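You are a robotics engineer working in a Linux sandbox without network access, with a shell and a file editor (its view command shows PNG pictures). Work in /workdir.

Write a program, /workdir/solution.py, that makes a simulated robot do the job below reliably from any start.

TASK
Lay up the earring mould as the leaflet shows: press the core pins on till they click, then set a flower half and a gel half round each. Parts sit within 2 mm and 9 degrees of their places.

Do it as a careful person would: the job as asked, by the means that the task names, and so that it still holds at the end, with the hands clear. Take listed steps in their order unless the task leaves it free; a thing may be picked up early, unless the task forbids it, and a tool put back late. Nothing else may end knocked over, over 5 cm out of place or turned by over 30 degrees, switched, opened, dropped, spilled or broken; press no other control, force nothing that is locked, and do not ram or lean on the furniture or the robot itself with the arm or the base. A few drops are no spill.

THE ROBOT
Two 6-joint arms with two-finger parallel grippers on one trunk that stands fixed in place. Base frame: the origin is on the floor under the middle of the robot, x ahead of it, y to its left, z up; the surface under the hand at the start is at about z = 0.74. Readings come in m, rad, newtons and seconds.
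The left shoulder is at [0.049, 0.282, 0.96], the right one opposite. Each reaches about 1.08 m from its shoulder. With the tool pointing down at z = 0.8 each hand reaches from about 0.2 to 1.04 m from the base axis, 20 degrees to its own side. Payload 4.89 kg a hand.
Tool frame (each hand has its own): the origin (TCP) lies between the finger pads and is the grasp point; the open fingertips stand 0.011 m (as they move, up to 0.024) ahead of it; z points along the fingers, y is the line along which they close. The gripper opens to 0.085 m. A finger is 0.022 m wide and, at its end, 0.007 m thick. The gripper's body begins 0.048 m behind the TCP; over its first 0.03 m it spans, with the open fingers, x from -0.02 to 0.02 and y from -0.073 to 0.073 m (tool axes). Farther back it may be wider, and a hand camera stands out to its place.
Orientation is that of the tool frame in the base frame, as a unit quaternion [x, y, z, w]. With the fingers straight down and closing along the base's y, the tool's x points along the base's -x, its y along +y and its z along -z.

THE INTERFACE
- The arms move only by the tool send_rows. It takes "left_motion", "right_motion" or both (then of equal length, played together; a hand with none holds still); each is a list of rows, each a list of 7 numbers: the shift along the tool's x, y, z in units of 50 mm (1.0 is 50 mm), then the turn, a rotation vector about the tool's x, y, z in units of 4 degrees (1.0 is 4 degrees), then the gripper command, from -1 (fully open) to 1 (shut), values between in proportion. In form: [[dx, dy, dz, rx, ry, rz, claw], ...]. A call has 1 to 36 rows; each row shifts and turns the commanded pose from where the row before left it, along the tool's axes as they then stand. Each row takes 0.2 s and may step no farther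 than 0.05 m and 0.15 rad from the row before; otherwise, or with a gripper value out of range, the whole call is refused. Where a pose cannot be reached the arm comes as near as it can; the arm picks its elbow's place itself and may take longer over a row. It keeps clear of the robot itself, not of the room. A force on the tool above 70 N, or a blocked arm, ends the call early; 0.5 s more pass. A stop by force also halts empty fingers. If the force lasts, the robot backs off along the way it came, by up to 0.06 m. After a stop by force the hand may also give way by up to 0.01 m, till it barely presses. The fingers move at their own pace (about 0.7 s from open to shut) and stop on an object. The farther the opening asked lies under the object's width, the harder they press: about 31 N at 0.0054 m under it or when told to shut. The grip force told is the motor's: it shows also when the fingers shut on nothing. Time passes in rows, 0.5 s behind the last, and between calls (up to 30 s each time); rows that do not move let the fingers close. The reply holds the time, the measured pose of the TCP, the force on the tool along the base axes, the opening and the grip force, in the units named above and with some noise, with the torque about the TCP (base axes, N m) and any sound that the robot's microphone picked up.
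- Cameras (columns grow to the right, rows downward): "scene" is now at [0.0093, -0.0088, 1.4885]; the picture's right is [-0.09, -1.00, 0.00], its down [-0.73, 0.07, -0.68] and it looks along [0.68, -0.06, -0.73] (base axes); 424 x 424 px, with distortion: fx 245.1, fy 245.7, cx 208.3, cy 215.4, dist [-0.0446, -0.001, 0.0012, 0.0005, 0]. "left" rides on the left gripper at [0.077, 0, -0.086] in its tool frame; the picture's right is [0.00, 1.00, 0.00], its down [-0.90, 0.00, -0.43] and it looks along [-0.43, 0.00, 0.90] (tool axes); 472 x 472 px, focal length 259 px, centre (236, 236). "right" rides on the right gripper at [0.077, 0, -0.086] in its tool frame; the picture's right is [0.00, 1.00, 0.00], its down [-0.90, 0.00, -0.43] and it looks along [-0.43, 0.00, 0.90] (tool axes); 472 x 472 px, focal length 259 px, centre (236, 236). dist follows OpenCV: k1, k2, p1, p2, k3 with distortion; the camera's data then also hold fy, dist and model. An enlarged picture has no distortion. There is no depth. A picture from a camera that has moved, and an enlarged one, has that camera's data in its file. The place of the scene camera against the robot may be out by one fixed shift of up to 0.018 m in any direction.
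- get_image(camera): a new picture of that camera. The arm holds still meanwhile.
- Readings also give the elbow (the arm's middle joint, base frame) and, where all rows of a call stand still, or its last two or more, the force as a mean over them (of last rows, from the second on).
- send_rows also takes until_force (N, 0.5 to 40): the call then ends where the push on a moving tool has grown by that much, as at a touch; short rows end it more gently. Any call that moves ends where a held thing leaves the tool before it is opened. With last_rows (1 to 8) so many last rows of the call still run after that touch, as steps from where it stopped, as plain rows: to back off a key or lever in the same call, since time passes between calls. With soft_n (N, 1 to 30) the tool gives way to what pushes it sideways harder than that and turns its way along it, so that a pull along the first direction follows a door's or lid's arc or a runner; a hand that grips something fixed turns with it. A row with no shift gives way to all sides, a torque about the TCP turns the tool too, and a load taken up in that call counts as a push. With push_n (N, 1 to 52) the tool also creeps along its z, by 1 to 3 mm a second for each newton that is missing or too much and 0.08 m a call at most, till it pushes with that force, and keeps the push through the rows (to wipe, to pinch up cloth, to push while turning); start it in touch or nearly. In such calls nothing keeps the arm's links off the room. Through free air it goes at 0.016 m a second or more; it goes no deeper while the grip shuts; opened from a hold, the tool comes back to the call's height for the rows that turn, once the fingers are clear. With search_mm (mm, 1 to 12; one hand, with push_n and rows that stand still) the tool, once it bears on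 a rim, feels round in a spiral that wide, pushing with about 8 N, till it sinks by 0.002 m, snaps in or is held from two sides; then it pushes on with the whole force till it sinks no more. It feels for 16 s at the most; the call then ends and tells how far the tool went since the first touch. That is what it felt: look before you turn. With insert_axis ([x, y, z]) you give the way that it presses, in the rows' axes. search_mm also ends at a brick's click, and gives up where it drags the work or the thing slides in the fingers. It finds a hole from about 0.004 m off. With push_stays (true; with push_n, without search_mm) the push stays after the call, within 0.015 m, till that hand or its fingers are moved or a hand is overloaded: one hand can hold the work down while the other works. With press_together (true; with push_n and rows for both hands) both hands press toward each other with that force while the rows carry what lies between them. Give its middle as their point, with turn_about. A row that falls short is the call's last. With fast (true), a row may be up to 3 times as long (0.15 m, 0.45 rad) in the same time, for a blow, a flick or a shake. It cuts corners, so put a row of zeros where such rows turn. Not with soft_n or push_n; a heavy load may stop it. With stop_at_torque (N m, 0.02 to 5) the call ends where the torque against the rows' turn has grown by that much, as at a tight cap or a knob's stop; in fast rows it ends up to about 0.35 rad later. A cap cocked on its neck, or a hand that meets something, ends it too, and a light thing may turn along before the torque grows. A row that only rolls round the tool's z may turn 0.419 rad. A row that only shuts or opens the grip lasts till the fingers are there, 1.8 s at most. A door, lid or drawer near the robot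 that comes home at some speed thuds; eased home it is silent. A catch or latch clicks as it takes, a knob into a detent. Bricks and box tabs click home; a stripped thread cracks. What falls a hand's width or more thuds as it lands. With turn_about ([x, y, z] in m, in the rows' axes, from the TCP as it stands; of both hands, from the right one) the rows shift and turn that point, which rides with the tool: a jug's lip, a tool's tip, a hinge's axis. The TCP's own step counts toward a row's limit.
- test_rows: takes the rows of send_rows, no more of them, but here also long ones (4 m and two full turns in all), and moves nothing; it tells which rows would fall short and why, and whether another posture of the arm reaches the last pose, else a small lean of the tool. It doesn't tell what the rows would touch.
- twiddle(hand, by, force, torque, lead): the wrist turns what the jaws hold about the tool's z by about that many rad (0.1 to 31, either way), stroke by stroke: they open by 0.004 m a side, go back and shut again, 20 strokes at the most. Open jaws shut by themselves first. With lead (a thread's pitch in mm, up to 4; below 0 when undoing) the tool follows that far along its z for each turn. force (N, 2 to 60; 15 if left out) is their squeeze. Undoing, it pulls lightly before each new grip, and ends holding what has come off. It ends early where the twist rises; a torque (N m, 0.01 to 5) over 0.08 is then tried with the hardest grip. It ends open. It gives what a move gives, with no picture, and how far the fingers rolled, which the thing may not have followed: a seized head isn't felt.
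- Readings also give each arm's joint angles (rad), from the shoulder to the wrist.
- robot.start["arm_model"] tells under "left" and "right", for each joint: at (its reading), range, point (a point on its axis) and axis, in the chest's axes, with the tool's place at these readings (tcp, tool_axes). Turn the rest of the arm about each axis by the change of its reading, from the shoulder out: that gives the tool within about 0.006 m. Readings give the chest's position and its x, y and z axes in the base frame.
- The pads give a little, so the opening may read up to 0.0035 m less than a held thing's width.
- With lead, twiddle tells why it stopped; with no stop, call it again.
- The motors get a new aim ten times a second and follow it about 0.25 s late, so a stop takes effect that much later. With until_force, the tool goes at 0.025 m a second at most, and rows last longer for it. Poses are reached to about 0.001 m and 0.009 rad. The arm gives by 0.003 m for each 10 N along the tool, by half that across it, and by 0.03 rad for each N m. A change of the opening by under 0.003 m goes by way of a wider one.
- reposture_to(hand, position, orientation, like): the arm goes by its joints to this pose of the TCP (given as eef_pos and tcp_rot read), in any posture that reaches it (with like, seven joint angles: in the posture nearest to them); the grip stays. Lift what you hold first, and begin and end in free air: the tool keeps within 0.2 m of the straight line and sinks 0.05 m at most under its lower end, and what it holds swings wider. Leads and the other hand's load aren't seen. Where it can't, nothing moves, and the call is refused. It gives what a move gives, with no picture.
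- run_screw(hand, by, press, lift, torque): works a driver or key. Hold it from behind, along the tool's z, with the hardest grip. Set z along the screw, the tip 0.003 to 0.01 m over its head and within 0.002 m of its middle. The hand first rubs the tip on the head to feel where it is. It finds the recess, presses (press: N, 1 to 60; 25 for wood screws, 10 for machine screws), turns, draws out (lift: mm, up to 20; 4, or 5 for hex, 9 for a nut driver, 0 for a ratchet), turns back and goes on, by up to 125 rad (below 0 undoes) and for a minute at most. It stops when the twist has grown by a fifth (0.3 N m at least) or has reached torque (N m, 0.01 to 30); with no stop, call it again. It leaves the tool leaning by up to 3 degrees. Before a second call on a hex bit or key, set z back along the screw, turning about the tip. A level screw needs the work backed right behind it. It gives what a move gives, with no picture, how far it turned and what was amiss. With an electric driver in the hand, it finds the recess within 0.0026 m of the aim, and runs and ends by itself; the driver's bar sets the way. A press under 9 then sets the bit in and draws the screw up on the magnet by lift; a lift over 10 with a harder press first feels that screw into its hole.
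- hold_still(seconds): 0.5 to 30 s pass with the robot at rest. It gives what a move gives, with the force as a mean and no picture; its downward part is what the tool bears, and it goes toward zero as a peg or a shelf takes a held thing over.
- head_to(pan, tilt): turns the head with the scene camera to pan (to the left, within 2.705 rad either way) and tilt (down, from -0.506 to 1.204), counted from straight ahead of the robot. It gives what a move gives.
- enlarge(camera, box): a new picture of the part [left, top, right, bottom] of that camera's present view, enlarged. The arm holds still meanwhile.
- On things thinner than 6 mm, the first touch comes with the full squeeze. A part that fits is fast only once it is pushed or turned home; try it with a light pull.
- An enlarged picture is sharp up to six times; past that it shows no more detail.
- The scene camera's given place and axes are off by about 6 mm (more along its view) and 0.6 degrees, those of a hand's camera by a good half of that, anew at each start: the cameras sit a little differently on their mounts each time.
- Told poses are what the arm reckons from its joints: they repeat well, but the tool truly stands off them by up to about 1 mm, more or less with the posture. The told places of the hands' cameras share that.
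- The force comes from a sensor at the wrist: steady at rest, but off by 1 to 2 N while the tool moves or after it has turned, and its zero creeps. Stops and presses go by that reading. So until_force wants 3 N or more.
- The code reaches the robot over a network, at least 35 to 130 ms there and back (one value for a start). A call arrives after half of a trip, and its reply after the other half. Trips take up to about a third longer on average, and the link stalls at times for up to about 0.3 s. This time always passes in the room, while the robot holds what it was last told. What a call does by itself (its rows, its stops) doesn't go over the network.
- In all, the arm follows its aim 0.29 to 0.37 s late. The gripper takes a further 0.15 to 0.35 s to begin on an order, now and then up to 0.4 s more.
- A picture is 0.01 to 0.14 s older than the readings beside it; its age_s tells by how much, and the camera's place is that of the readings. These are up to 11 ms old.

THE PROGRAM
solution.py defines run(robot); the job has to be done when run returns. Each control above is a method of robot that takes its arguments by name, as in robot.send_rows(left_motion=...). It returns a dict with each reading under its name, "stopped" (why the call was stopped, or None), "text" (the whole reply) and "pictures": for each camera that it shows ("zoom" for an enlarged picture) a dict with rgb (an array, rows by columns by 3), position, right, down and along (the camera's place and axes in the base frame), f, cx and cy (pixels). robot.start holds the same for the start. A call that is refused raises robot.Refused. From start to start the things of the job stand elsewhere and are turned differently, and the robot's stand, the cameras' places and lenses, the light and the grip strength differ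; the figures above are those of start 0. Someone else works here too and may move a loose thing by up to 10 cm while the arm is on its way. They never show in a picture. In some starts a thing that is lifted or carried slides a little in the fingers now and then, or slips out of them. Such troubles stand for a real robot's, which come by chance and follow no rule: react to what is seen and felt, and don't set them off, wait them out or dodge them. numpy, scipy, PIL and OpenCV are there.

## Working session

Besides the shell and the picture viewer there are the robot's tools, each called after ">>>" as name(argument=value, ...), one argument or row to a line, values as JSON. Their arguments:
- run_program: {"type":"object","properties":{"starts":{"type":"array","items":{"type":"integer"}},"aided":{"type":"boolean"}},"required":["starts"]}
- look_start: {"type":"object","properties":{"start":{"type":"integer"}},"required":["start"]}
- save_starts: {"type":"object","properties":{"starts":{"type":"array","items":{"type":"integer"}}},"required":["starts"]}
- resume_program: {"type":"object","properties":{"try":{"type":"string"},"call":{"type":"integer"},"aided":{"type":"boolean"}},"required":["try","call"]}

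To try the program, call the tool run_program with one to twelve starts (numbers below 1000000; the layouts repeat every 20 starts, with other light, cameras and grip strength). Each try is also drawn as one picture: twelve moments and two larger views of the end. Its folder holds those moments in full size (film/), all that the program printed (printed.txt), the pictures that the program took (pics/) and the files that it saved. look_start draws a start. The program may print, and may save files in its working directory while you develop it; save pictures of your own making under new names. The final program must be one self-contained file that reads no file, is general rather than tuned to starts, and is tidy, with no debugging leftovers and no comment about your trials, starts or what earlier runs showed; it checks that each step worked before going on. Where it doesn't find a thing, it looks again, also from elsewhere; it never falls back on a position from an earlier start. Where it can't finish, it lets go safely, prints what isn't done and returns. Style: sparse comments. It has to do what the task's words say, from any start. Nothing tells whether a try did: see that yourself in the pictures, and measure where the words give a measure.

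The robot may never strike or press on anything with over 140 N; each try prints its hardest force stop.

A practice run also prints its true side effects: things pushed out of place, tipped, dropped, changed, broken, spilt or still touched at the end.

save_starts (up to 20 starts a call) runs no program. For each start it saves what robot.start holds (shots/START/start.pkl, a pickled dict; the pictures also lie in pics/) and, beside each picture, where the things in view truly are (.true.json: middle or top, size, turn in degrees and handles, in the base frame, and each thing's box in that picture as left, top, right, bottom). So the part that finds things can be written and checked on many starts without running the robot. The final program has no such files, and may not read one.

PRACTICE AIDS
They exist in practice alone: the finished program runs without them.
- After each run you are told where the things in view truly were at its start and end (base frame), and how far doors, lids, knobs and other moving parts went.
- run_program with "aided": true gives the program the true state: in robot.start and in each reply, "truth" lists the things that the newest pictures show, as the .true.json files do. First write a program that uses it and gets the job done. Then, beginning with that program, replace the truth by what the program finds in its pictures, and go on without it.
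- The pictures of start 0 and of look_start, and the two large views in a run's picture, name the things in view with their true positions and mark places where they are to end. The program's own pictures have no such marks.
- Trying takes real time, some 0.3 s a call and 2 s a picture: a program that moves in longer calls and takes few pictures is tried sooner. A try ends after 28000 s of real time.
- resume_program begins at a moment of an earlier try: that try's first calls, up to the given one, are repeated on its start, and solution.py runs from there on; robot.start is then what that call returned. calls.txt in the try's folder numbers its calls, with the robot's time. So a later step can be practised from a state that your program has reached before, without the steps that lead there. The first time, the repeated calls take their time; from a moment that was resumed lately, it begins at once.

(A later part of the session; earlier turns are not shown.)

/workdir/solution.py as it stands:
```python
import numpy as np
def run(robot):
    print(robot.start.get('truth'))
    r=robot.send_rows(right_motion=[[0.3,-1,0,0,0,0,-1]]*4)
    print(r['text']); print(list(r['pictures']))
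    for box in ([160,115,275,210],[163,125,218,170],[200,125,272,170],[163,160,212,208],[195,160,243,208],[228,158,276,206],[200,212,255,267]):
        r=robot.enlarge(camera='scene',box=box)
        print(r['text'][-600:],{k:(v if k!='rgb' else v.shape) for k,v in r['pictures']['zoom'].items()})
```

```bash
cd /workdir; sed -i 's/\[\[0.3,-1,0,0,0,0,-1\]\]\*4/[[0.3,-.9,0,0,0,0,-1]]*5/; /truth/d' solution.py; python3 - <<'E'
import json,glob
for s in (7,8,9,10):
    for f in glob.glob(f'shots/{s}/pics/*.true.json'):
        T=json.load(open(f))['things']
        print(f,len(T))
        for t in T:
            if 'half' not in t['name'] and t['name']!='core pin' or 'size' not in t: print('     ',t)
E
```

```text
shots/7/pics/000_scene.true.json 16
shots/7/pics/000_right.true.json 16
shots/7/pics/000_left.true.json 16
shots/8/pics/000_scene.true.json 15
      {'name': 'green t-shirt', 'centre': [0.609, 0.341, 0.775], 'corners': [[0.492, 0.371, 0.744], [0.623, 0.228, 0.751], [0.72, 0.284, 0.741], [0.621, 0.432, 0.747]], 'top_z': 0.871, 'own_corners': [[0.529, 0.346, 0.742], [0.606, 0.364, 0.742], [0.627, 0.241, 0.741], [0.549, 0.413, 0.743]], 'lies_open': 0.18, 'neck': [0.702, 0.288, 0.742], 'box': [56, 198, 108, 252]}
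      {'name': 'earring leaflet', 'centre': [0.874, -0.175, 0.885], 'size': [0.42, 0.193, 0.265], 'yaw': -90.0, 'tilt': 0, 'foot_top_z': [0.752, 1.017], 'box': [126, 99, 225, 181]}
      {'name': 'earring board', 'centre': [0.71, -0.175, 0.75], 'size': [0.7, 0.53, 0.02], 'yaw': -90.0, 'tilt': 0, 'foot_top_z': [0.74, 0.76], 'box': [115, 138, 279, 247]}
      {'name': 'earring mould', 'centre': [0.56, -0.175, 0.758], 'size': [0.128, 0.168, 0.012], 'yaw': -90.0, 'tilt': 0, 'foot_top_z': [0.752, 0.764], 'box': [181, 185, 218, 220]}
      {'name': 'cream', 'centre': [0.537, 0.53, 0.757], 'size': [0.046, 0.046, 0.035], 'yaw': -90.0, 'tilt': 0, 'foot_top_z': [0.74, 0.775], 'box': [23, 244, 40, 258]}
      {'name': 'tray', 'centre': [0.655, 0.583, 0.751], 'size': [0.2, 0.12, 0.022], 'yaw': -90.0, 'tilt': 0, 'foot_top_z': [0.74, 0.762], 'box': [-5, 214, 50, 250]}
      {'name': 'glove pack', 'centre': [0.537, 0.63, 0.751], 'size': [0.085, 0.045, 0.022], 'yaw': -86.0, 'tilt': 0, 'foot_top_z': [0.74, 0.762], 'box': [-8, 249, 21, 269]}
      {'name': 'linen cloth', 'centre': [0.54, -0.629, 0.756], 'corners': [[0.423, -0.629, 0.741], [0.61, -0.727, 0.741], [0.613, -0.616, 0.749], [0.498, -0.529, 0.746]], 'top_z': 0.795, 'own_corners': [[0.61, -0.727, 0.741], [0.561, -0.642, 0.741], [0.483, -0.55, 0.741], [0.423, -0.629, 0.741]], 'lies_open': 0.26, 'box': [275, 169, 298, 200]}
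      {'name': 'folded green t-shirt', 'centre': [0.35, 0.557, 0.771], 'size': [0.215, 0.244, 0.021], 'yaw': -89.0, 'tilt': 0, 'foot_top_z': [0.761, 0.781], 'box': [-13, 262, 47, 322]}
shots/8/pics/000_right.true.json 15
      {'name': 'green t-shirt', 'centre': [0.609, 0.341, 0.775], 'corners': [[0.492, 0.371, 0.744], [0.623, 0.228, 0.751], [0.72, 0.284, 0.741], [0.621, 0.432, 0.747]], 'top_z': 0.871, 'own_corners': [[0.529, 0.346, 0.742], [0.606, 0.364, 0.742], [0.627, 0.241, 0.741], [0.549, 0.413, 0.743]], 'lies_open': 0.18, 'neck': [0.702, 0.288, 0.742]}
      {'name': 'earring leaflet', 'centre': [0.874, -0.175, 0.885], 'size': [0.42, 0.193, 0.265], 'yaw': -90.0, 'tilt': 0, 'foot_top_z': [0.752, 1.017], 'box': [196, 243, 472, 472]}
      {'name': 'earring board', 'centre': [0.71, -0.175, 0.75], 'size': [0.7, 0.53, 0.02], 'yaw': -90.0, 'tilt': 0, 'foot_top_z': [0.74, 0.76], 'box': [54, 0, 472, 342]}
      {'name': 'earring mould', 'centre': [0.56, -0.175, 0.758], 'size': [0.128, 0.168, 0.012], 'yaw': -90.0, 'tilt': 0, 'foot_top_z': [0.752, 0.764], 'box': [326, 0, 472, 145]}
      {'name': 'cream', 'centre': [0.537, 0.53, 0.757], 'size': [0.046, 0.046, 0.035], 'yaw': -90.0, 'tilt': 0, 'foot_top_z': [0.74, 0.775]}
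      {'name': 'tray', 'centre': [0.655, 0.583, 0.751], 'size': [0.2, 0.12, 0.022], 'yaw': -90.0, 'tilt': 0, 'foot_top_z': [0.74, 0.762]}
      {'name': 'glove pack', 'centre': [0.537, 0.63, 0.751], 'size': [0.085, 0.045, 0.022], 'yaw': -86.0, 'tilt': 0, 'foot_top_z': [0.74, 0.762]}
      {'name': 'linen cloth', 'centre': [0.54, -0.629, 0.756], 'corners': [[0.423, -0.629, 0.741], [0.61, -0.727, 0.741], [0.613, -0.616, 0.749], [0.498, -0.529, 0.746]], 'top_z': 0.795, 'own_corners': [[0.61, -0.727, 0.741], [0.561, -0.642, 0.741], [0.483, -0.55, 0.741], [0.423, -0.629, 0.741]], 'lies_open': 0.26, 'box': [0, 0, 38, 117]}
      {'name': 'folded green t-shirt', 'centre': [0.35, 0.557, 0.771], 'size': [0.215, 0.244, 0.021], 'yaw': -89.0, 'tilt': 0, 'foot_top_z': [0.761, 0.781]}
shots/8/pics/000_left.true.json 15
      {'name': 'green t-shirt', 'centre': [0.609, 0.341, 0.775], 'corners': [[0.492, 0.371, 0.744], [0.623, 0.228, 0.751], [0.72, 0.284, 0.741], [0.621, 0.432, 0.747]], 'top_z': 0.871, 'own_corners': [[0.529, 0.346, 0.742], [0.606, 0.364, 0.742], [0.627, 0.241, 0.741], [0.549, 0.413, 0.743]], 'lies_open': 0.18, 'neck': [0.702, 0.288, 0.742], 'box': [106, 0, 276, 204]}
      {'name': 'earring leaflet', 'centre': [0.874, -0.175, 0.885], 'size': [0.42, 0.193, 0.265], 'yaw': -90.0, 'tilt': 0, 'foot_top_z': [0.752, 1.017], 'box': [0, 247, 40, 339]}
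      {'name': 'earring board', 'centre': [0.71, -0.175, 0.75], 'size': [0.7, 0.53, 0.02], 'yaw': -90.0, 'tilt': 0, 'foot_top_z': [0.74, 0.76], 'box': [0, 0, 110, 339]}
      {'name': 'earring mould', 'centre': [0.56, -0.175, 0.758], 'size': [0.128, 0.168, 0.012], 'yaw': -90.0, 'tilt': 0, 'foot_top_z': [0.752, 0.764]}
      {'name': 'cream', 'centre': [0.537, 0.53, 0.757], 'size': [0.046, 0.046, 0.035], 'yaw': -90.0, 'tilt': 0, 'foot_top_z': [0.74, 0.775], 'box': [344, 9, 402, 68]}
      {'name': 'tray', 'centre': [0.655, 0.583, 0.751], 'size': [0.2, 0.12, 0.022], 'yaw': -90.0, 'tilt': 0, 'foot_top_z': [0.74, 0.762], 'box': [306, 103, 472, 203]}
      {'name': 'glove pack', 'centre': [0.537, 0.63, 0.751], 'size': [0.085, 0.045, 0.022], 'yaw': -86.0, 'tilt': 0, 'foot_top_z': [0.74, 0.762], 'box': [410, 14, 472, 72]}
      {'name': 'linen cloth', 'centre': [0.54, -0.629, 0.756], 'corners': [[0.423, -0.629, 0.741], [0.61, -0.727, 0.741], [0.613, -0.616, 0.749], [0.498, -0.529, 0.746]], 'top_z': 0.795, 'own_corners': [[0.61, -0.727, 0.741], [0.561, -0.642, 0.741], [0.483, -0.55, 0.741], [0.423, -0.629, 0.741]], 'lies_open': 0.26}
      {'name': 'folded green t-shirt', 'centre': [0.35, 0.557, 0.771], 'size': [0.215, 0.244, 0.021], 'yaw': -89.0, 'tilt': 0, 'foot_top_z': [0.761, 0.781]}
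shots/9/pics/000_scene.true.json 16
      {'name': 'green t-shirt', 'centre': [0.609, 0.341, 0.775], 'corners': [[0.491, 0.371, 0.744], [0.623, 0.228, 0.751], [0.72, 0.285, 0.741], [0.621, 0.433, 0.747]], 'top_z': 0.871, 'own_corners': [[0.529, 0.346, 0.742], [0.606, 0.365, 0.742], [0.626, 0.242, 0.741], [0.549, 0.413, 0.743]], 'lies_open': 0.18, 'neck': [0.702, 0.289, 0.742], 'box': [53, 206, 111, 266]}
shots/9/pics/000_right.true.json 16
      {'name': 'green t-shirt', 'centre': [0.609, 0.341, 0.775], 'corners': [[0.491, 0.371, 0.744], [0.623, 0.228, 0.751], [0.72, 0.285, 0.741], [0.621, 0.433, 0.747]], 'top_z': 0.871, 'own_corners': [[0.529, 0.346, 0.742], [0.606, 0.365, 0.742], [0.626, 0.242, 0.741], [0.549, 0.413, 0.743]], 'lies_open': 0.18, 'neck': [0.702, 0.289, 0.742]}
shots/9/pics/000_left.true.json 16
      {'name': 'green t-shirt', 'centre': [0.609, 0.341, 0.775], 'corners': [[0.491, 0.371, 0.744], [0.623, 0.228, 0.751], [0.72, 0.285, 0.741], [0.621, 0.433, 0.747]], 'top_z': 0.871, 'own_corners': [[0.529, 0.346, 0.742], [0.606, 0.365, 0.742], [0.626, 0.242, 0.741], [0.549, 0.413, 0.743]], 'lies_open': 0.18, 'neck': [0.702, 0.289, 0.742], 'box': [174, 59, 311, 221]}
shots/10/pics/000_scene.true.json 16
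shots/10/pics/000_right.true.json 16
shots/10/pics/000_left.true.json 16
```

>>> run_program(
  starts=[0],
  aided=true,
)

```text
start 0: the program ran to its end; ended at 3 s after 8 calls; force stops 0; side effects: none; picture: runs/003_start0/film.png
truly, at the start (base frame, m): flower half middle [0.495, 0.08, 0.763], turned -90.0 degrees; beige gel half middle [0.563, -0.272, 0.763], turned -90.0 degrees; flower half middle [0.495, 0.01, 0.763], turned -90.0 degrees; beige gel half middle [0.563, -0.342, 0.763], turned -90.0 degrees; flower half middle [0.563, 0.08, 0.763], turned -90.0 degrees; pink gel half middle [0.631, -0.272, 0.763], turned -90.0 degrees; flower half middle [0.563, 0.01, 0.763], turned -90.0 degrees; pink gel half middle [0.631, -0.342, 0.763], turned -90.0 degrees; flower half middle [0.631, 0.08, 0.763], turned -90.0 degrees; green gel half middle [0.495, -0.272, 0.763], turned -90.0 degrees; flower half middle [0.631, 0.01, 0.763], turned -90.0 degrees; green gel half middle [0.495, -0.342, 0.763], turned -90.0 degrees; core pin middle [0.695, -0.08, 0.763], turned 115.0 degrees; core pin middle [0.678, -0.2, 0.763], turned -50.0 degrees; core pin middle [0.6, -0.04, 0.763], turned 101.0 degrees; core pin middle [0.434, -0.165, 0.751], turned -41.0 degrees
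truly, at the end (base frame, m): flower half middle [0.495, 0.08, 0.763], turned -90.0 degrees; beige gel half middle [0.563, -0.272, 0.763], turned -90.0 degrees; flower half middle [0.495, 0.01, 0.763], turned -90.0 degrees; beige gel half middle [0.563, -0.342, 0.763], turned -90.0 degrees; flower half middle [0.563, 0.08, 0.763], turned -90.0 degrees; pink gel half middle [0.631, -0.272, 0.763], turned -90.0 degrees; flower half middle [0.563, 0.01, 0.763], turned -90.0 degrees; pink gel half middle [0.631, -0.342, 0.763], turned -90.0 degrees; flower half middle [0.631, 0.08, 0.763], turned -90.0 degrees; green gel half middle [0.495, -0.272, 0.763], turned -90.0 degrees; flower half middle [0.631, 0.01, 0.763], turned -90.0 degrees; green gel half middle [0.495, -0.342, 0.763], turned -90.0 degrees; core pin middle [0.695, -0.08, 0.763], turned 115.0 degrees; core pin middle [0.678, -0.2, 0.763], turned -50.0 degrees; core pin middle [0.6, -0.04, 0.763], turned 101.0 degrees; core pin middle [0.434, -0.165, 0.751], turned -41.0 degrees
idth: 0.0851
right_gripper_force: 0.1
right_joint angles: [-0.452, -0.007, 0.0, 1.874, 1.869, 1.566, -0.452]
right_elbow: [0.0611, -0.413, 1.3851]
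right joints allow a turn about the tool's z of: [3.491, -2.618]
chest position: [-0.0, 0.0, 0.9599]
chest axes: [[1.0, -0.0001, 0.0], [0.0001, 1.0, 0.0], [0.0, 0.0, 1.0]]
head pan, tilt: [-0.093, 0.824]
[]
3.64 times; it has an f, cx and cy of its own {'position': array([ 0.0093, -0.0089,  1.4885]), 'right': array([-9.170e-02, -9.958e-01, -1.000e-04]), 'down': array([-0.7304,  0.0673, -0.6797]), 'along': array([ 0.6768, -0.0623, -0.7335]), 'f': 893.2, 'cx': 177.9, 'cy': 406.4, 'age_s': 0.102, 'rgb': (424, 424, 3)}
7.63 times; it has an f, cx and cy of its own {'position': array([ 0.0093, -0.0088,  1.4885]), 'right': array([-0.0916, -0.9958,  0.    ]), 'down': array([-0.7304,  0.0672, -0.6797]), 'along': array([ 0.6768, -0.0623, -0.7335]), 'f': 1871.0, 'cx': 349.2, 'cy': 732.7, 'age_s': 0.118, 'rgb': (424, 424, 3)}
5.83 times; it has an f, cx and cy of its own {'position': array([ 0.0093, -0.0088,  1.4885]), 'right': array([-0.0916, -0.9958,  0.    ]), 'down': array([-0.7304,  0.0672, -0.6797]), 'along': array([ 0.6768, -0.0622, -0.7335]), 'f': 1430.0, 'cx': 48.6, 'cy': 610.3, 'age_s': 0.1, 'rgb': (424, 424, 3)}
8.62 times; it has an f, cx and cy of its own {'position': array([ 0.0093, -0.0088,  1.4885]), 'right': array([-0.0916, -0.9958,  0.    ]), 'down': array([-0.7304,  0.0672, -0.6797]), 'along': array([ 0.6768, -0.0623, -0.7335]), 'f': 2112.2, 'cx': 391.9, 'cy': 482.8, 'age_s': 0.097, 'rgb': (424, 424, 3)}
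8.81 times; it has an f, cx and cy of its own {'position': array([ 0.0093, -0.0088,  1.4885]), 'right': array([-0.0916, -0.9958,  0.    ]), 'down': array([-0.7304,  0.0672, -0.6797]), 'along': array([ 0.6768, -0.0622, -0.7335]), 'f': 2159.9, 'cx': 117.3, 'cy': 488.5, 'age_s': 0.093, 'rgb': (424, 424, 3)}
8.75 times; it has an f, cx and cy of its own {'position': array([ 0.0093, -0.0088,  1.4885]), 'right': array([-0.0916, -0.9958,  0.    ]), 'down': array([-0.7304,  0.0671, -0.6797]), 'along': array([ 0.6768, -0.0622, -0.7335]), 'f': 2143.8, 'cx': -172.1, 'cy': 505.2, 'age_s': 0.099, 'rgb': (424, 424, 3)}
7.68 times; it has an f, cx and cy of its own {'position': array([ 0.0093, -0.0088,  1.4885]), 'right': array([-0.0915, -0.9958,  0.    ]), 'down': array([-0.7304,  0.0672, -0.6797]), 'along': array([ 0.6768, -0.0622, -0.7335]), 'f': 1883.3, 'cx': 64.0, 'cy': 27.0, 'age_s': 0.092, 'rgb': (424, 424, 3)}
```

```bash
cd /workdir; ls -R runs/003_start0; cat > mont.py <<'E'
import cv2,numpy as np,sys
# mont.py out cols size files...
out,cols,size=sys.argv[1],int(sys.argv[2]),int(sys.argv[3]);fs=sys.argv[4:]
ims=[]
for f in fs:
    im=cv2.imread(f);im=cv2.resize(im,(size,size),interpolation=cv2.INTER_CUBIC if size>im.shape[0] else cv2.INTER_AREA)
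    cv2.putText(im,'/'.join(f.split('/')[-3::2])[-34:],(3,14),0,0.45,(0,0,255),1);ims.append(im)
while len(ims)%cols: ims.append(np.zeros_like(ims[0]))
cv2.imwrite(out,np.vstack([np.hstack(ims[i:i+cols]) for i in range(0,len(ims),cols)]))
E
python3 mont.py m.png 3 620 $(ls runs/003_start0/pics/*zoom*.png | head -7)
```

```text
runs/003_start0:
calls.txt
film
film.png
pics
printed.txt
solution.py

runs/003_start0/film:
00_0s.png
01_0s.png
02_0s.png
03_0s.png
04_0s.png
05_0s.png
06_3s.png
07_3s.png
08_3s.png
09_3s.png
10_3s.png
11_3s.png

runs/003_start0/pics:
000_left.json
000_left.png
000_right.json
000_right.png
000_scene.json
000_scene.png
002_zoom.json
002_zoom.png
003_zoom.json
003_zoom.png
004_zoom.json
004_zoom.png
005_zoom.json
005_zoom.png
006_zoom.json
006_zoom.png
007_zoom.json
007_zoom.png
008_zoom.json
008_zoom.png
```

View /workdir/m.png

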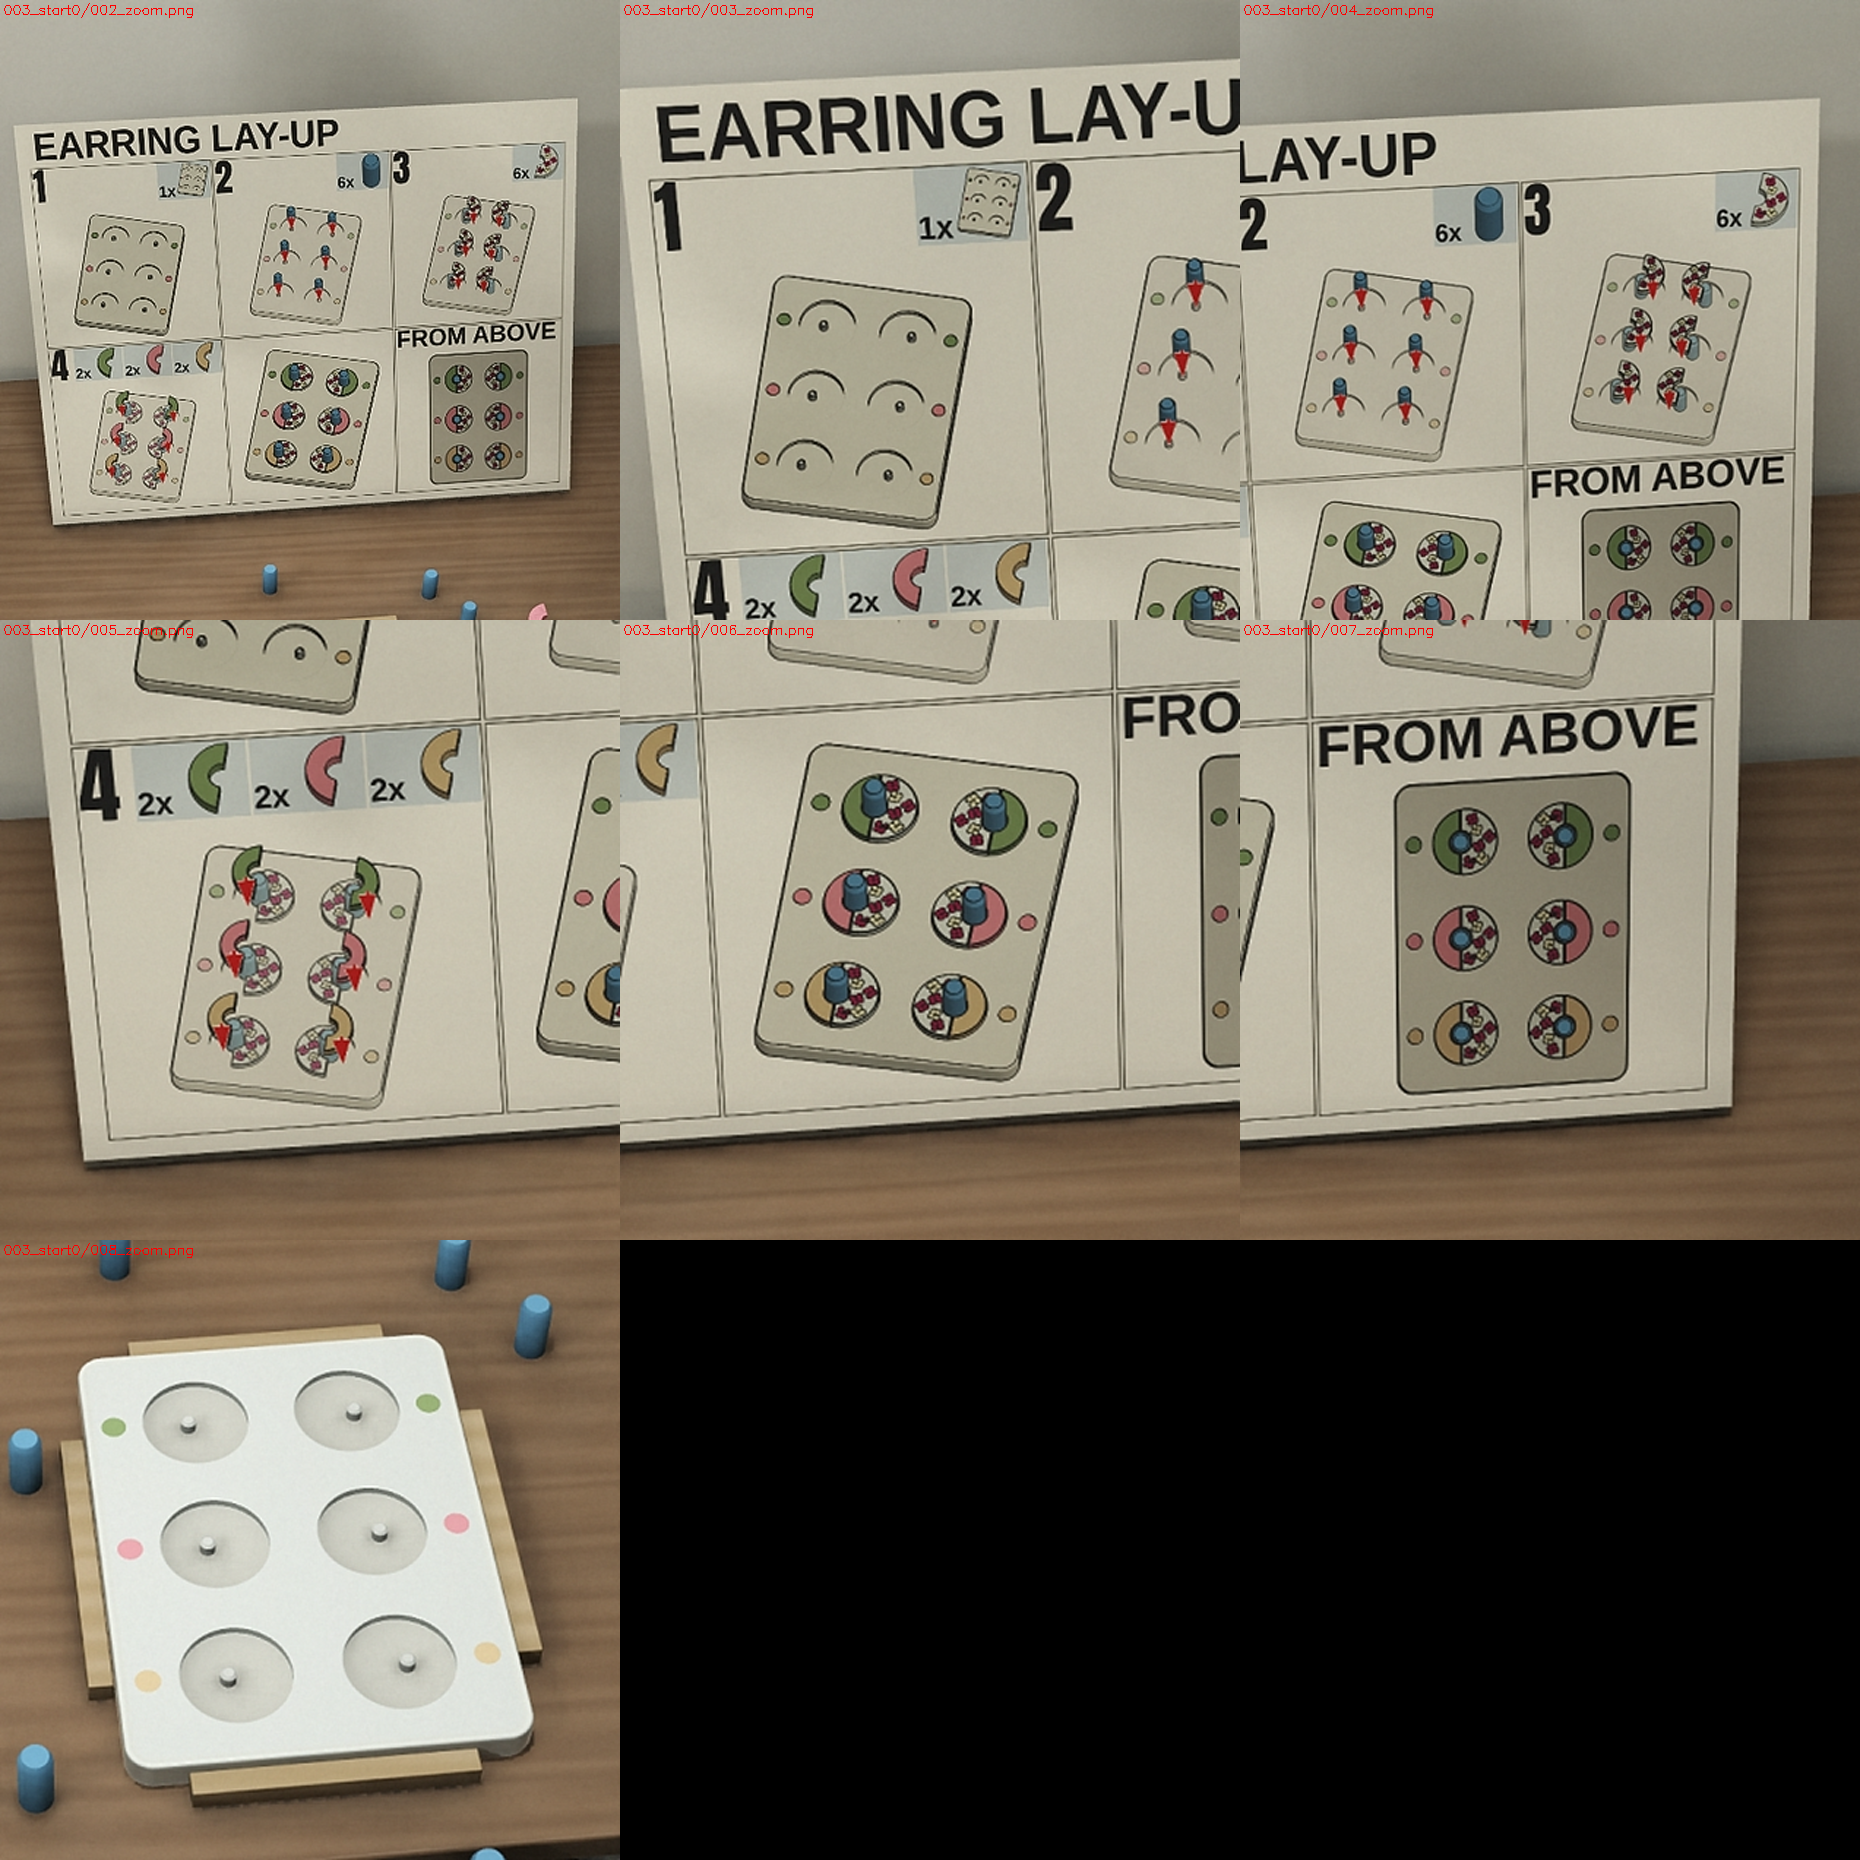

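```bash
cd /workdir; cat > lib0.py <<'E'
import numpy as np, cv2, pickle
from scipy.spatial.transform import Rotation as Rot
DOWN=np.array([[-1.,0,0],[0,1,0],[0,0,-1]])
def down(yaw=0.,pitch=0.):
    # yaw about base z (deg); pitch about tool y (deg)
    return Rot.from_euler('z',yaw,degrees=True).as_matrix()@DOWN@Rot.from_euler('y',pitch,degrees=True).as_matrix()
def claw(w): return float(np.clip(1-2*w/0.085,-1,1))
def proj(c,P):
    d=np.asarray(P,float)-c['position']
    z=d@c['along']
    return np.stack([c['cx']+c['f']*(d@c['right'])/z,c['cy']+c.get('fy',c['f'])*(d@c['down'])/z],-1)
class Bot:
    def __init__(s,robot):
        s.r=robot;s.last=robot.start;s.g={h:(-1 if robot.start[h+'_gripper_width']>0.08 else 1) for h in('left','right')};s.log=[]
    def pose(s,h):
        return np.array(s.last[h+'_eef_pos']),Rot.from_quat(s.last[h+'_tcp_rot']).as_matrix()
    def send(s,h,rows,**k):
        s.last=s.r.send_rows(**{h+'_motion':[[float(v) for v in r] for r in rows]},**k);return s.last
    def move(s,h,p,R=None,w=None,step=0.04,**k):
        if w is not None: s.g[h]=claw(w)
        p0,R0=s.pose(h)
        if R is None:R=R0
        rv=Rot.from_matrix(R0.T@R).as_rotvec();d=np.asarray(p)-p0
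        n=max(1,int(np.ceil(max(np.linalg.norm(d)/step,np.linalg.norm(rv)/0.14))))
        rows=[];Rc=R0
        for i in range(n):
            rows.append(list(Rc.T@d/n/0.05)+list(np.degrees(rv)/n/4)+[s.g[h]]);Rc=Rc@Rot.from_rotvec(rv/n).as_matrix()
        for i in range(0,n,36): r=s.send(h,rows[i:i+36],**k)
        p1,R1=s.pose(h)
        print('move',h,np.round(p,4),'err mm',np.round((p1-p)*1000,2),'deg',np.round(np.degrees(Rot.from_matrix(R1@R.T).as_rotvec()),2),r['stopped'],r[h+'_ft_force'],r[h+'_gripper_width'],r['clock'])
        return r
    def grip(s,h,w,n=1):
        s.g[h]=claw(w);r=s.send(h,[[0]*6+[s.g[h]]]*n);print('grip',w,r[h+'_gripper_width'],r[h+'_gripper_force'],r[h+'_ft_force'],r[h+'_eef_pos'],r['clock']);return r
    def keep(s,r,key,cam,tag):
        s.last=r;c=r['pictures'][key];s.log.append(dict(tag=tag,cam=cam,pic=c,rd={k:v for k,v in r.items() if k not in('pictures','text')}));return c
    def img(s,cam,tag=''):
        return s.keep(s.r.get_image(camera=cam),cam,cam,tag)
    def cam(s,h):
        p,R=s.pose(h);a=np.arcsin(0.4333)
        return dict(position=p+R@[0.077,0,-0.086],right=R[:,1],down=R@[-np.cos(a),0,-np.sin(a)],along=R@[-np.sin(a),0,np.cos(a)],f=258.6,cx=236,cy=236)
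    def zoom(s,h,P,span,tag=''):
        c=s.cam(h);u=proj(c,P);r=span/2*c['f']/((np.asarray(P)-c['position'])@c['along']);r=min(r,236)
        u=np.clip(u,r,472-r)
        box=[int(round(v)) for v in(u[0]-r,u[1]-r,u[0]+r,u[1]+r)]
        return s.keep(s.r.enlarge(camera=h,box=box),'zoom',h,tag)
    def save(s):
        pickle.dump(s.log,open('log.pkl','wb'))
E
cat > e1.py <<'E'
def run(robot):
    b=Bot(robot);h='right'
    M=np.array([0.56,-0.075,0.764])
    b.move(h,[M[0]+.03,M[1],0.90],down(0,25.7))
    b.img(h);b.zoom(h,M,0.19)
    b.move(h,[M[0]+.03,M[1],0.83],down(0,25.7))
    b.zoom(h,M+[0,.027,0],0.06)
    b.move(h,[M[0],M[1],0.83],down(0,0))
    b.img(h);b.zoom(h,M+[0.05,.027,0],0.06)
    P=np.array([.563,.06,.763])
    b.move(h,P+[.03,0,.06],down(0,25.7));b.zoom(h,P,0.05)
    b.zoom(h,P+[0,.07,0],0.06);b.zoom(h,P+[-0.068,0,0],0.06)
    P=np.array([.563,-.222,.763])
    b.move(h,P+[.03,0,.06],down(0,25.7));b.zoom(h,P,0.05)
    b.zoom(h,P+[0,-.07,0],0.06);b.zoom(h,P+[-0.068,0,0],0.06)
    P=np.array([.535,-.346,.763])
    b.zoom(h,P,0.05)
    b.move(h,P+[.03,0,.06],down(0,25.7));b.zoom(h,P,0.04)
    b.zoom(h,[.563,-.222,.763],0.06)
    P=np.array([.429,-.116,.745])
    b.move(h,P+[.03,0,.08],down(0,25.7));b.zoom(h,P,0.04)
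    b.move(h,P+[-.08,0,.06],down(0,0));b.zoom(h,P,0.04)
    b.move(h,P+[.03,-.11,.07],down(0,25.7));b.zoom(h,P,0.04)
    b.grip(h,0.011);b.img(h)
    b.move(h,P+[.15,0,.07],down(0,25.7));b.zoom(h,P,0.04)
    print(b.last['text'])
    b.save()
E
cat lib0.py e1.py > solution.py
```

```text
(no output)
```

>>> run_program(
  starts=[5],
)

```text
start 5: the program crashed; ended at 2 s after 2 calls; force stops 0; side effects: none; picture: runs/004_start5/film.png
truly, at the start (base frame, m): flower half middle [0.495, 0.13, 0.763], turned -90.0 degrees; beige gel half middle [0.563, -0.222, 0.763], turned -90.0 degrees; flower half middle [0.495, 0.06, 0.763], turned -90.0 degrees; beige gel half middle [0.563, -0.292, 0.763], turned -90.0 degrees; flower half middle [0.563, 0.13, 0.763], turned -90.0 degrees; pink gel half middle [0.631, -0.222, 0.763], turned -90.0 degrees; flower half middle [0.563, 0.06, 0.763], turned -90.0 degrees; pink gel half middle [0.631, -0.292, 0.763], turned -90.0 degrees; flower half middle [0.631, 0.13, 0.763], turned -90.0 degrees; green gel half middle [0.495, -0.222, 0.763], turned -90.0 degrees; flower half middle [0.631, 0.06, 0.763], turned -90.0 degrees; green gel half middle [0.495, -0.292, 0.763], turned -90.0 degrees; core pin middle [0.429, -0.116, 0.745], turned 93.0 degrees; core pin middle [0.653, 0.241, 0.763], turned -70.0 degrees; core pin middle [0.535, -0.346, 0.763], turned 100.0 degrees; core pin middle [0.449, 0.077, 0.763], turned 162.0 degrees
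truly, at the end (base frame, m): flower half middle [0.495, 0.13, 0.763], turned -90.0 degrees; beige gel half middle [0.563, -0.222, 0.763], turned -90.0 degrees; flower half middle [0.495, 0.06, 0.763], turned -90.0 degrees; beige gel half middle [0.563, -0.292, 0.763], turned -90.0 degrees; flower half middle [0.563, 0.13, 0.763], turned -90.0 degrees; pink gel half middle [0.631, -0.222, 0.763], turned -90.0 degrees; flower half middle [0.563, 0.06, 0.763], turned -90.0 degrees; pink gel half middle [0.631, -0.292, 0.763], turned -90.0 degrees; flower half middle [0.631, 0.13, 0.763], turned -90.0 degrees; green gel half middle [0.495, -0.222, 0.763], turned -90.0 degrees; flower half middle [0.631, 0.06, 0.763], turned -90.0 degrees; green gel half middle [0.495, -0.292, 0.763], turned -90.0 degrees; core pin middle [0.429, -0.116, 0.745], turned 93.0 degrees; core pin middle [0.407, -0.229, 0.751], turned -166.0 degrees; core pin middle [0.653, 0.241, 0.763], turned -70.0 degrees; core pin middle [0.449, 0.077, 0.763], turned 162.0 degrees
move right [ 0.59  -0.075  0.9  ] err mm [-0.4  0.6 -0.6] deg [ 0.05 -0.05  0.22] None [1.1, -0.4, -1.2] 0.0852 1.8
Traceback (most recent call last):
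  File "solution.py", line 52, in run
    b.img(h);b.zoom(h,M,0.19)
             ~~~~~~^^^^^^^^^^
  File "solution.py", line 42, in zoom
    c=s.cam(h);u=proj(c,P);r=span/2*c['f']/((np.asarray(P)-c['position'])@c['along']);r=min(r,236)
  File "solution.py", line 39, in cam
    p,R=s.pose(h);a=np.arcsin(0.4333)
        ~~~~~~^^^
  File "solution.py", line 16, in pose
    return np.array(s.last[h+'_eef_pos']),Rot.from_quat(s.last[h+'_tcp_rot']).as_matrix()
                    ~~~~~~^^^^^^^^^^^^^^
KeyError: 'right_eef_pos'
```

```bash
cd /workdir; python3 - <<'E'
s=open('lib0.py').read()
s=s.replace("s.last=r;c=r['pictures'][key];s.log.append(dict(tag=tag,cam=cam,pic=c,rd={k:v for k,v in r.items() if k not in('pictures','text')}));return c","c=r['pictures'][key];s.truth=r.get('truth');s.log.append(dict(tag=tag,cam=cam,pic=c,truth=s.truth,rd={k:v for k,v in s.last.items() if k not in('pictures','text')}));return c")
open('lib0.py','w').write(s)
E
cat lib0.py e1.py > solution.py
```

```text
(no output)
```

>>> run_program(
  starts=[5],
  aided=true,
)

```text
start 5: the program ran to its end; ended at 19 s after 30 calls; force stops 0; side effects: none; picture: runs/005_start5/film.png
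truly, at the start (base frame, m): flower half middle [0.495, 0.13, 0.763], turned -90.0 degrees; beige gel half middle [0.563, -0.222, 0.763], turned -90.0 degrees; flower half middle [0.495, 0.06, 0.763], turned -90.0 degrees; beige gel half middle [0.563, -0.292, 0.763], turned -90.0 degrees; flower half middle [0.563, 0.13, 0.763], turned -90.0 degrees; pink gel half middle [0.631, -0.222, 0.763], turned -90.0 degrees; flower half middle [0.563, 0.06, 0.763], turned -90.0 degrees; pink gel half middle [0.631, -0.292, 0.763], turned -90.0 degrees; flower half middle [0.631, 0.13, 0.763], turned -90.0 degrees; green gel half middle [0.495, -0.222, 0.763], turned -90.0 degrees; flower half middle [0.631, 0.06, 0.763], turned -90.0 degrees; green gel half middle [0.495, -0.292, 0.763], turned -90.0 degrees; core pin middle [0.429, -0.116, 0.745], turned 93.0 degrees; core pin middle [0.653, 0.241, 0.763], turned -70.0 degrees; core pin middle [0.535, -0.346, 0.763], turned 100.0 degrees; core pin middle [0.449, 0.077, 0.763], turned 162.0 degrees
truly, at the end (base frame, m): flower half middle [0.495, 0.13, 0.763], turned -90.0 degrees; beige gel half middle [0.563, -0.222, 0.763], turned -90.0 degrees; flower half middle [0.495, 0.06, 0.763], turned -90.0 degrees; flower half middle [0.563, 0.13, 0.763], turned -90.0 degrees; pink gel half middle [0.631, -0.222, 0.763], turned -90.0 degrees; flower half middle [0.563, 0.06, 0.763], turned -90.0 degrees; flower half middle [0.631, 0.13, 0.763], turned -90.0 degrees; green gel half middle [0.495, -0.222, 0.763], turned -90.0 degrees; flower half middle [0.631, 0.06, 0.763], turned -90.0 degrees; core pin middle [0.429, -0.116, 0.745], turned 93.0 degrees; core pin middle [0.407, -0.229, 0.751], turned -166.0 degrees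; core pin middle [0.653, 0.241, 0.763], turned -70.0 degrees; core pin middle [0.449, 0.077, 0.763], turned 162.0 degrees; core pin middle [0.41, -0.281, 0.751], turned 86.0 degrees; earring mould middle [0.56, -0.075, 0.758], turned -90.0 degrees; earring board middle [0.71, -0.075, 0.75], turned -90.0 degrees
move right [ 0.59  -0.075  0.9  ] err mm [-0.1  0.2  0.4] deg [ 0.14 -0.05  0.09] None [0.7, -0.6, -1.4] 0.0852 1.8
move right [ 0.59  -0.075  0.83 ] err mm [-0.2 -0.1 -0.4] deg [0.14 0.07 0.09] None [1.4, -0.1, -0.6] 0.0852 3.0
move right [ 0.56  -0.075  0.83 ] err mm [-0.1 -0.2  0. ] deg [-0.34 -0.11 -0.11] None [1.8, 0.2, 0.3] 0.0852 4.5
move right [0.593 0.06  0.823] err mm [0.4 0.  0.5] deg [ 0.03 -0.29  0.11] None [0.4, -0.3, -0.7] 0.0852 6.2
move right [ 0.593 -0.222  0.823] err mm [-1.2 -0.2 -0.9] deg [ 0.22  0.18 -0.05] None [0.7, 0.7, -1.2] 0.0852 8.7
move right [ 0.565 -0.346  0.823] err mm [0.4 0.  0.4] deg [-0.14  0.07 -0.09] None [0.7, 0.7, -1.2] 0.0852 10.4
move right [ 0.459 -0.116  0.825] err mm [-0.4  0.4  0.1] deg [-0.34  0.18  0.08] None [1.1, -0.1, -1.5] 0.0852 12.6
move right [ 0.349 -0.116  0.805] err mm [-0.3 -0.3  0.4] deg [ 0.34 -0.23  0.  ] None [0.8, -0.6, 0.7] 0.0852 14.1
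move right [ 0.459 -0.226  0.815] err mm [ 0.5 -0.6 -0.1] deg [ 0.09  0.43 -0.14] None [0.5, 0.7, -0.7] 0.0852 15.6
grip 0.011 0.0111 0.0 [0.1, 0.0, -1.2] [0.4594, -0.2264, 0.8146] 17.3
move right [ 0.579 -0.116  0.815] err mm [0.  1.1 0.3] deg [-0.22 -0.05  0.05] None [0.2, -0.3, -1.3] 0.0111 19.0
clock: 19.0
left_eef_pos: [0.6419, 0.303, 1.0475]
left_tcp_rot: [0.0, 1.0, 0.0, 0.0]
left_ft_force: [0.0, 0.4, 0.1]
left_moment: [-0.07, -0.01, 0.0]
left_gripper_width: 0.0852
left_gripper_force: 0.1
left_joint angles: [-0.03, 0.225, 0.0, 1.562, 1.789, 1.571, -0.03]
left_elbow: [0.1548, 0.416, 1.3738]
right_eef_pos: [0.579, -0.1149, 0.8153]
right_tcp_rot: [0.0, 0.975, -0.002, -0.222]
right_ft_force: [0.2, -0.3, -1.3]
right_moment: [0.05, 0.11, -0.01]
right_gripper_width: 0.0111
right_gripper_force: 0.0
right_joint angles: [0.262, 0.67, 0.0, 1.487, 1.724, 1.463, 0.237]
right_elbow: [0.313, -0.3449, 1.2931]
right joints allow a turn about the tool's z of: [2.793, -3.142]
chest position: [0.0, -0.0001, 0.9601]
chest axes: [[1.0, 0.0001, 0.0], [-0.0001, 1.0, 0.0], [0.0, 0.0, 1.0]]
head pan, tilt: [-0.07, 0.97]
```

```bash
cd /workdir; ls runs/005_start5; python3 mont.py m.png 5 380 $(ls runs/005_start5/pics/*.png | grep -v 000_); cat runs/005_start5/pics/003*.json
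```

```text
calls.txt
film
film.png
log.pkl
pics
printed.txt
solution.py
{"position": [0.5584, -0.0751, 1.0114], "right": [-0.001, 1.0, 0.0039], "down": [1.0, 0.0011, -0.0046], "along": [-0.0046, 0.0039, -1.0], "f": 613.3, "cx": 237.2, "cy": 230.1, "age_s": 0.078}
```

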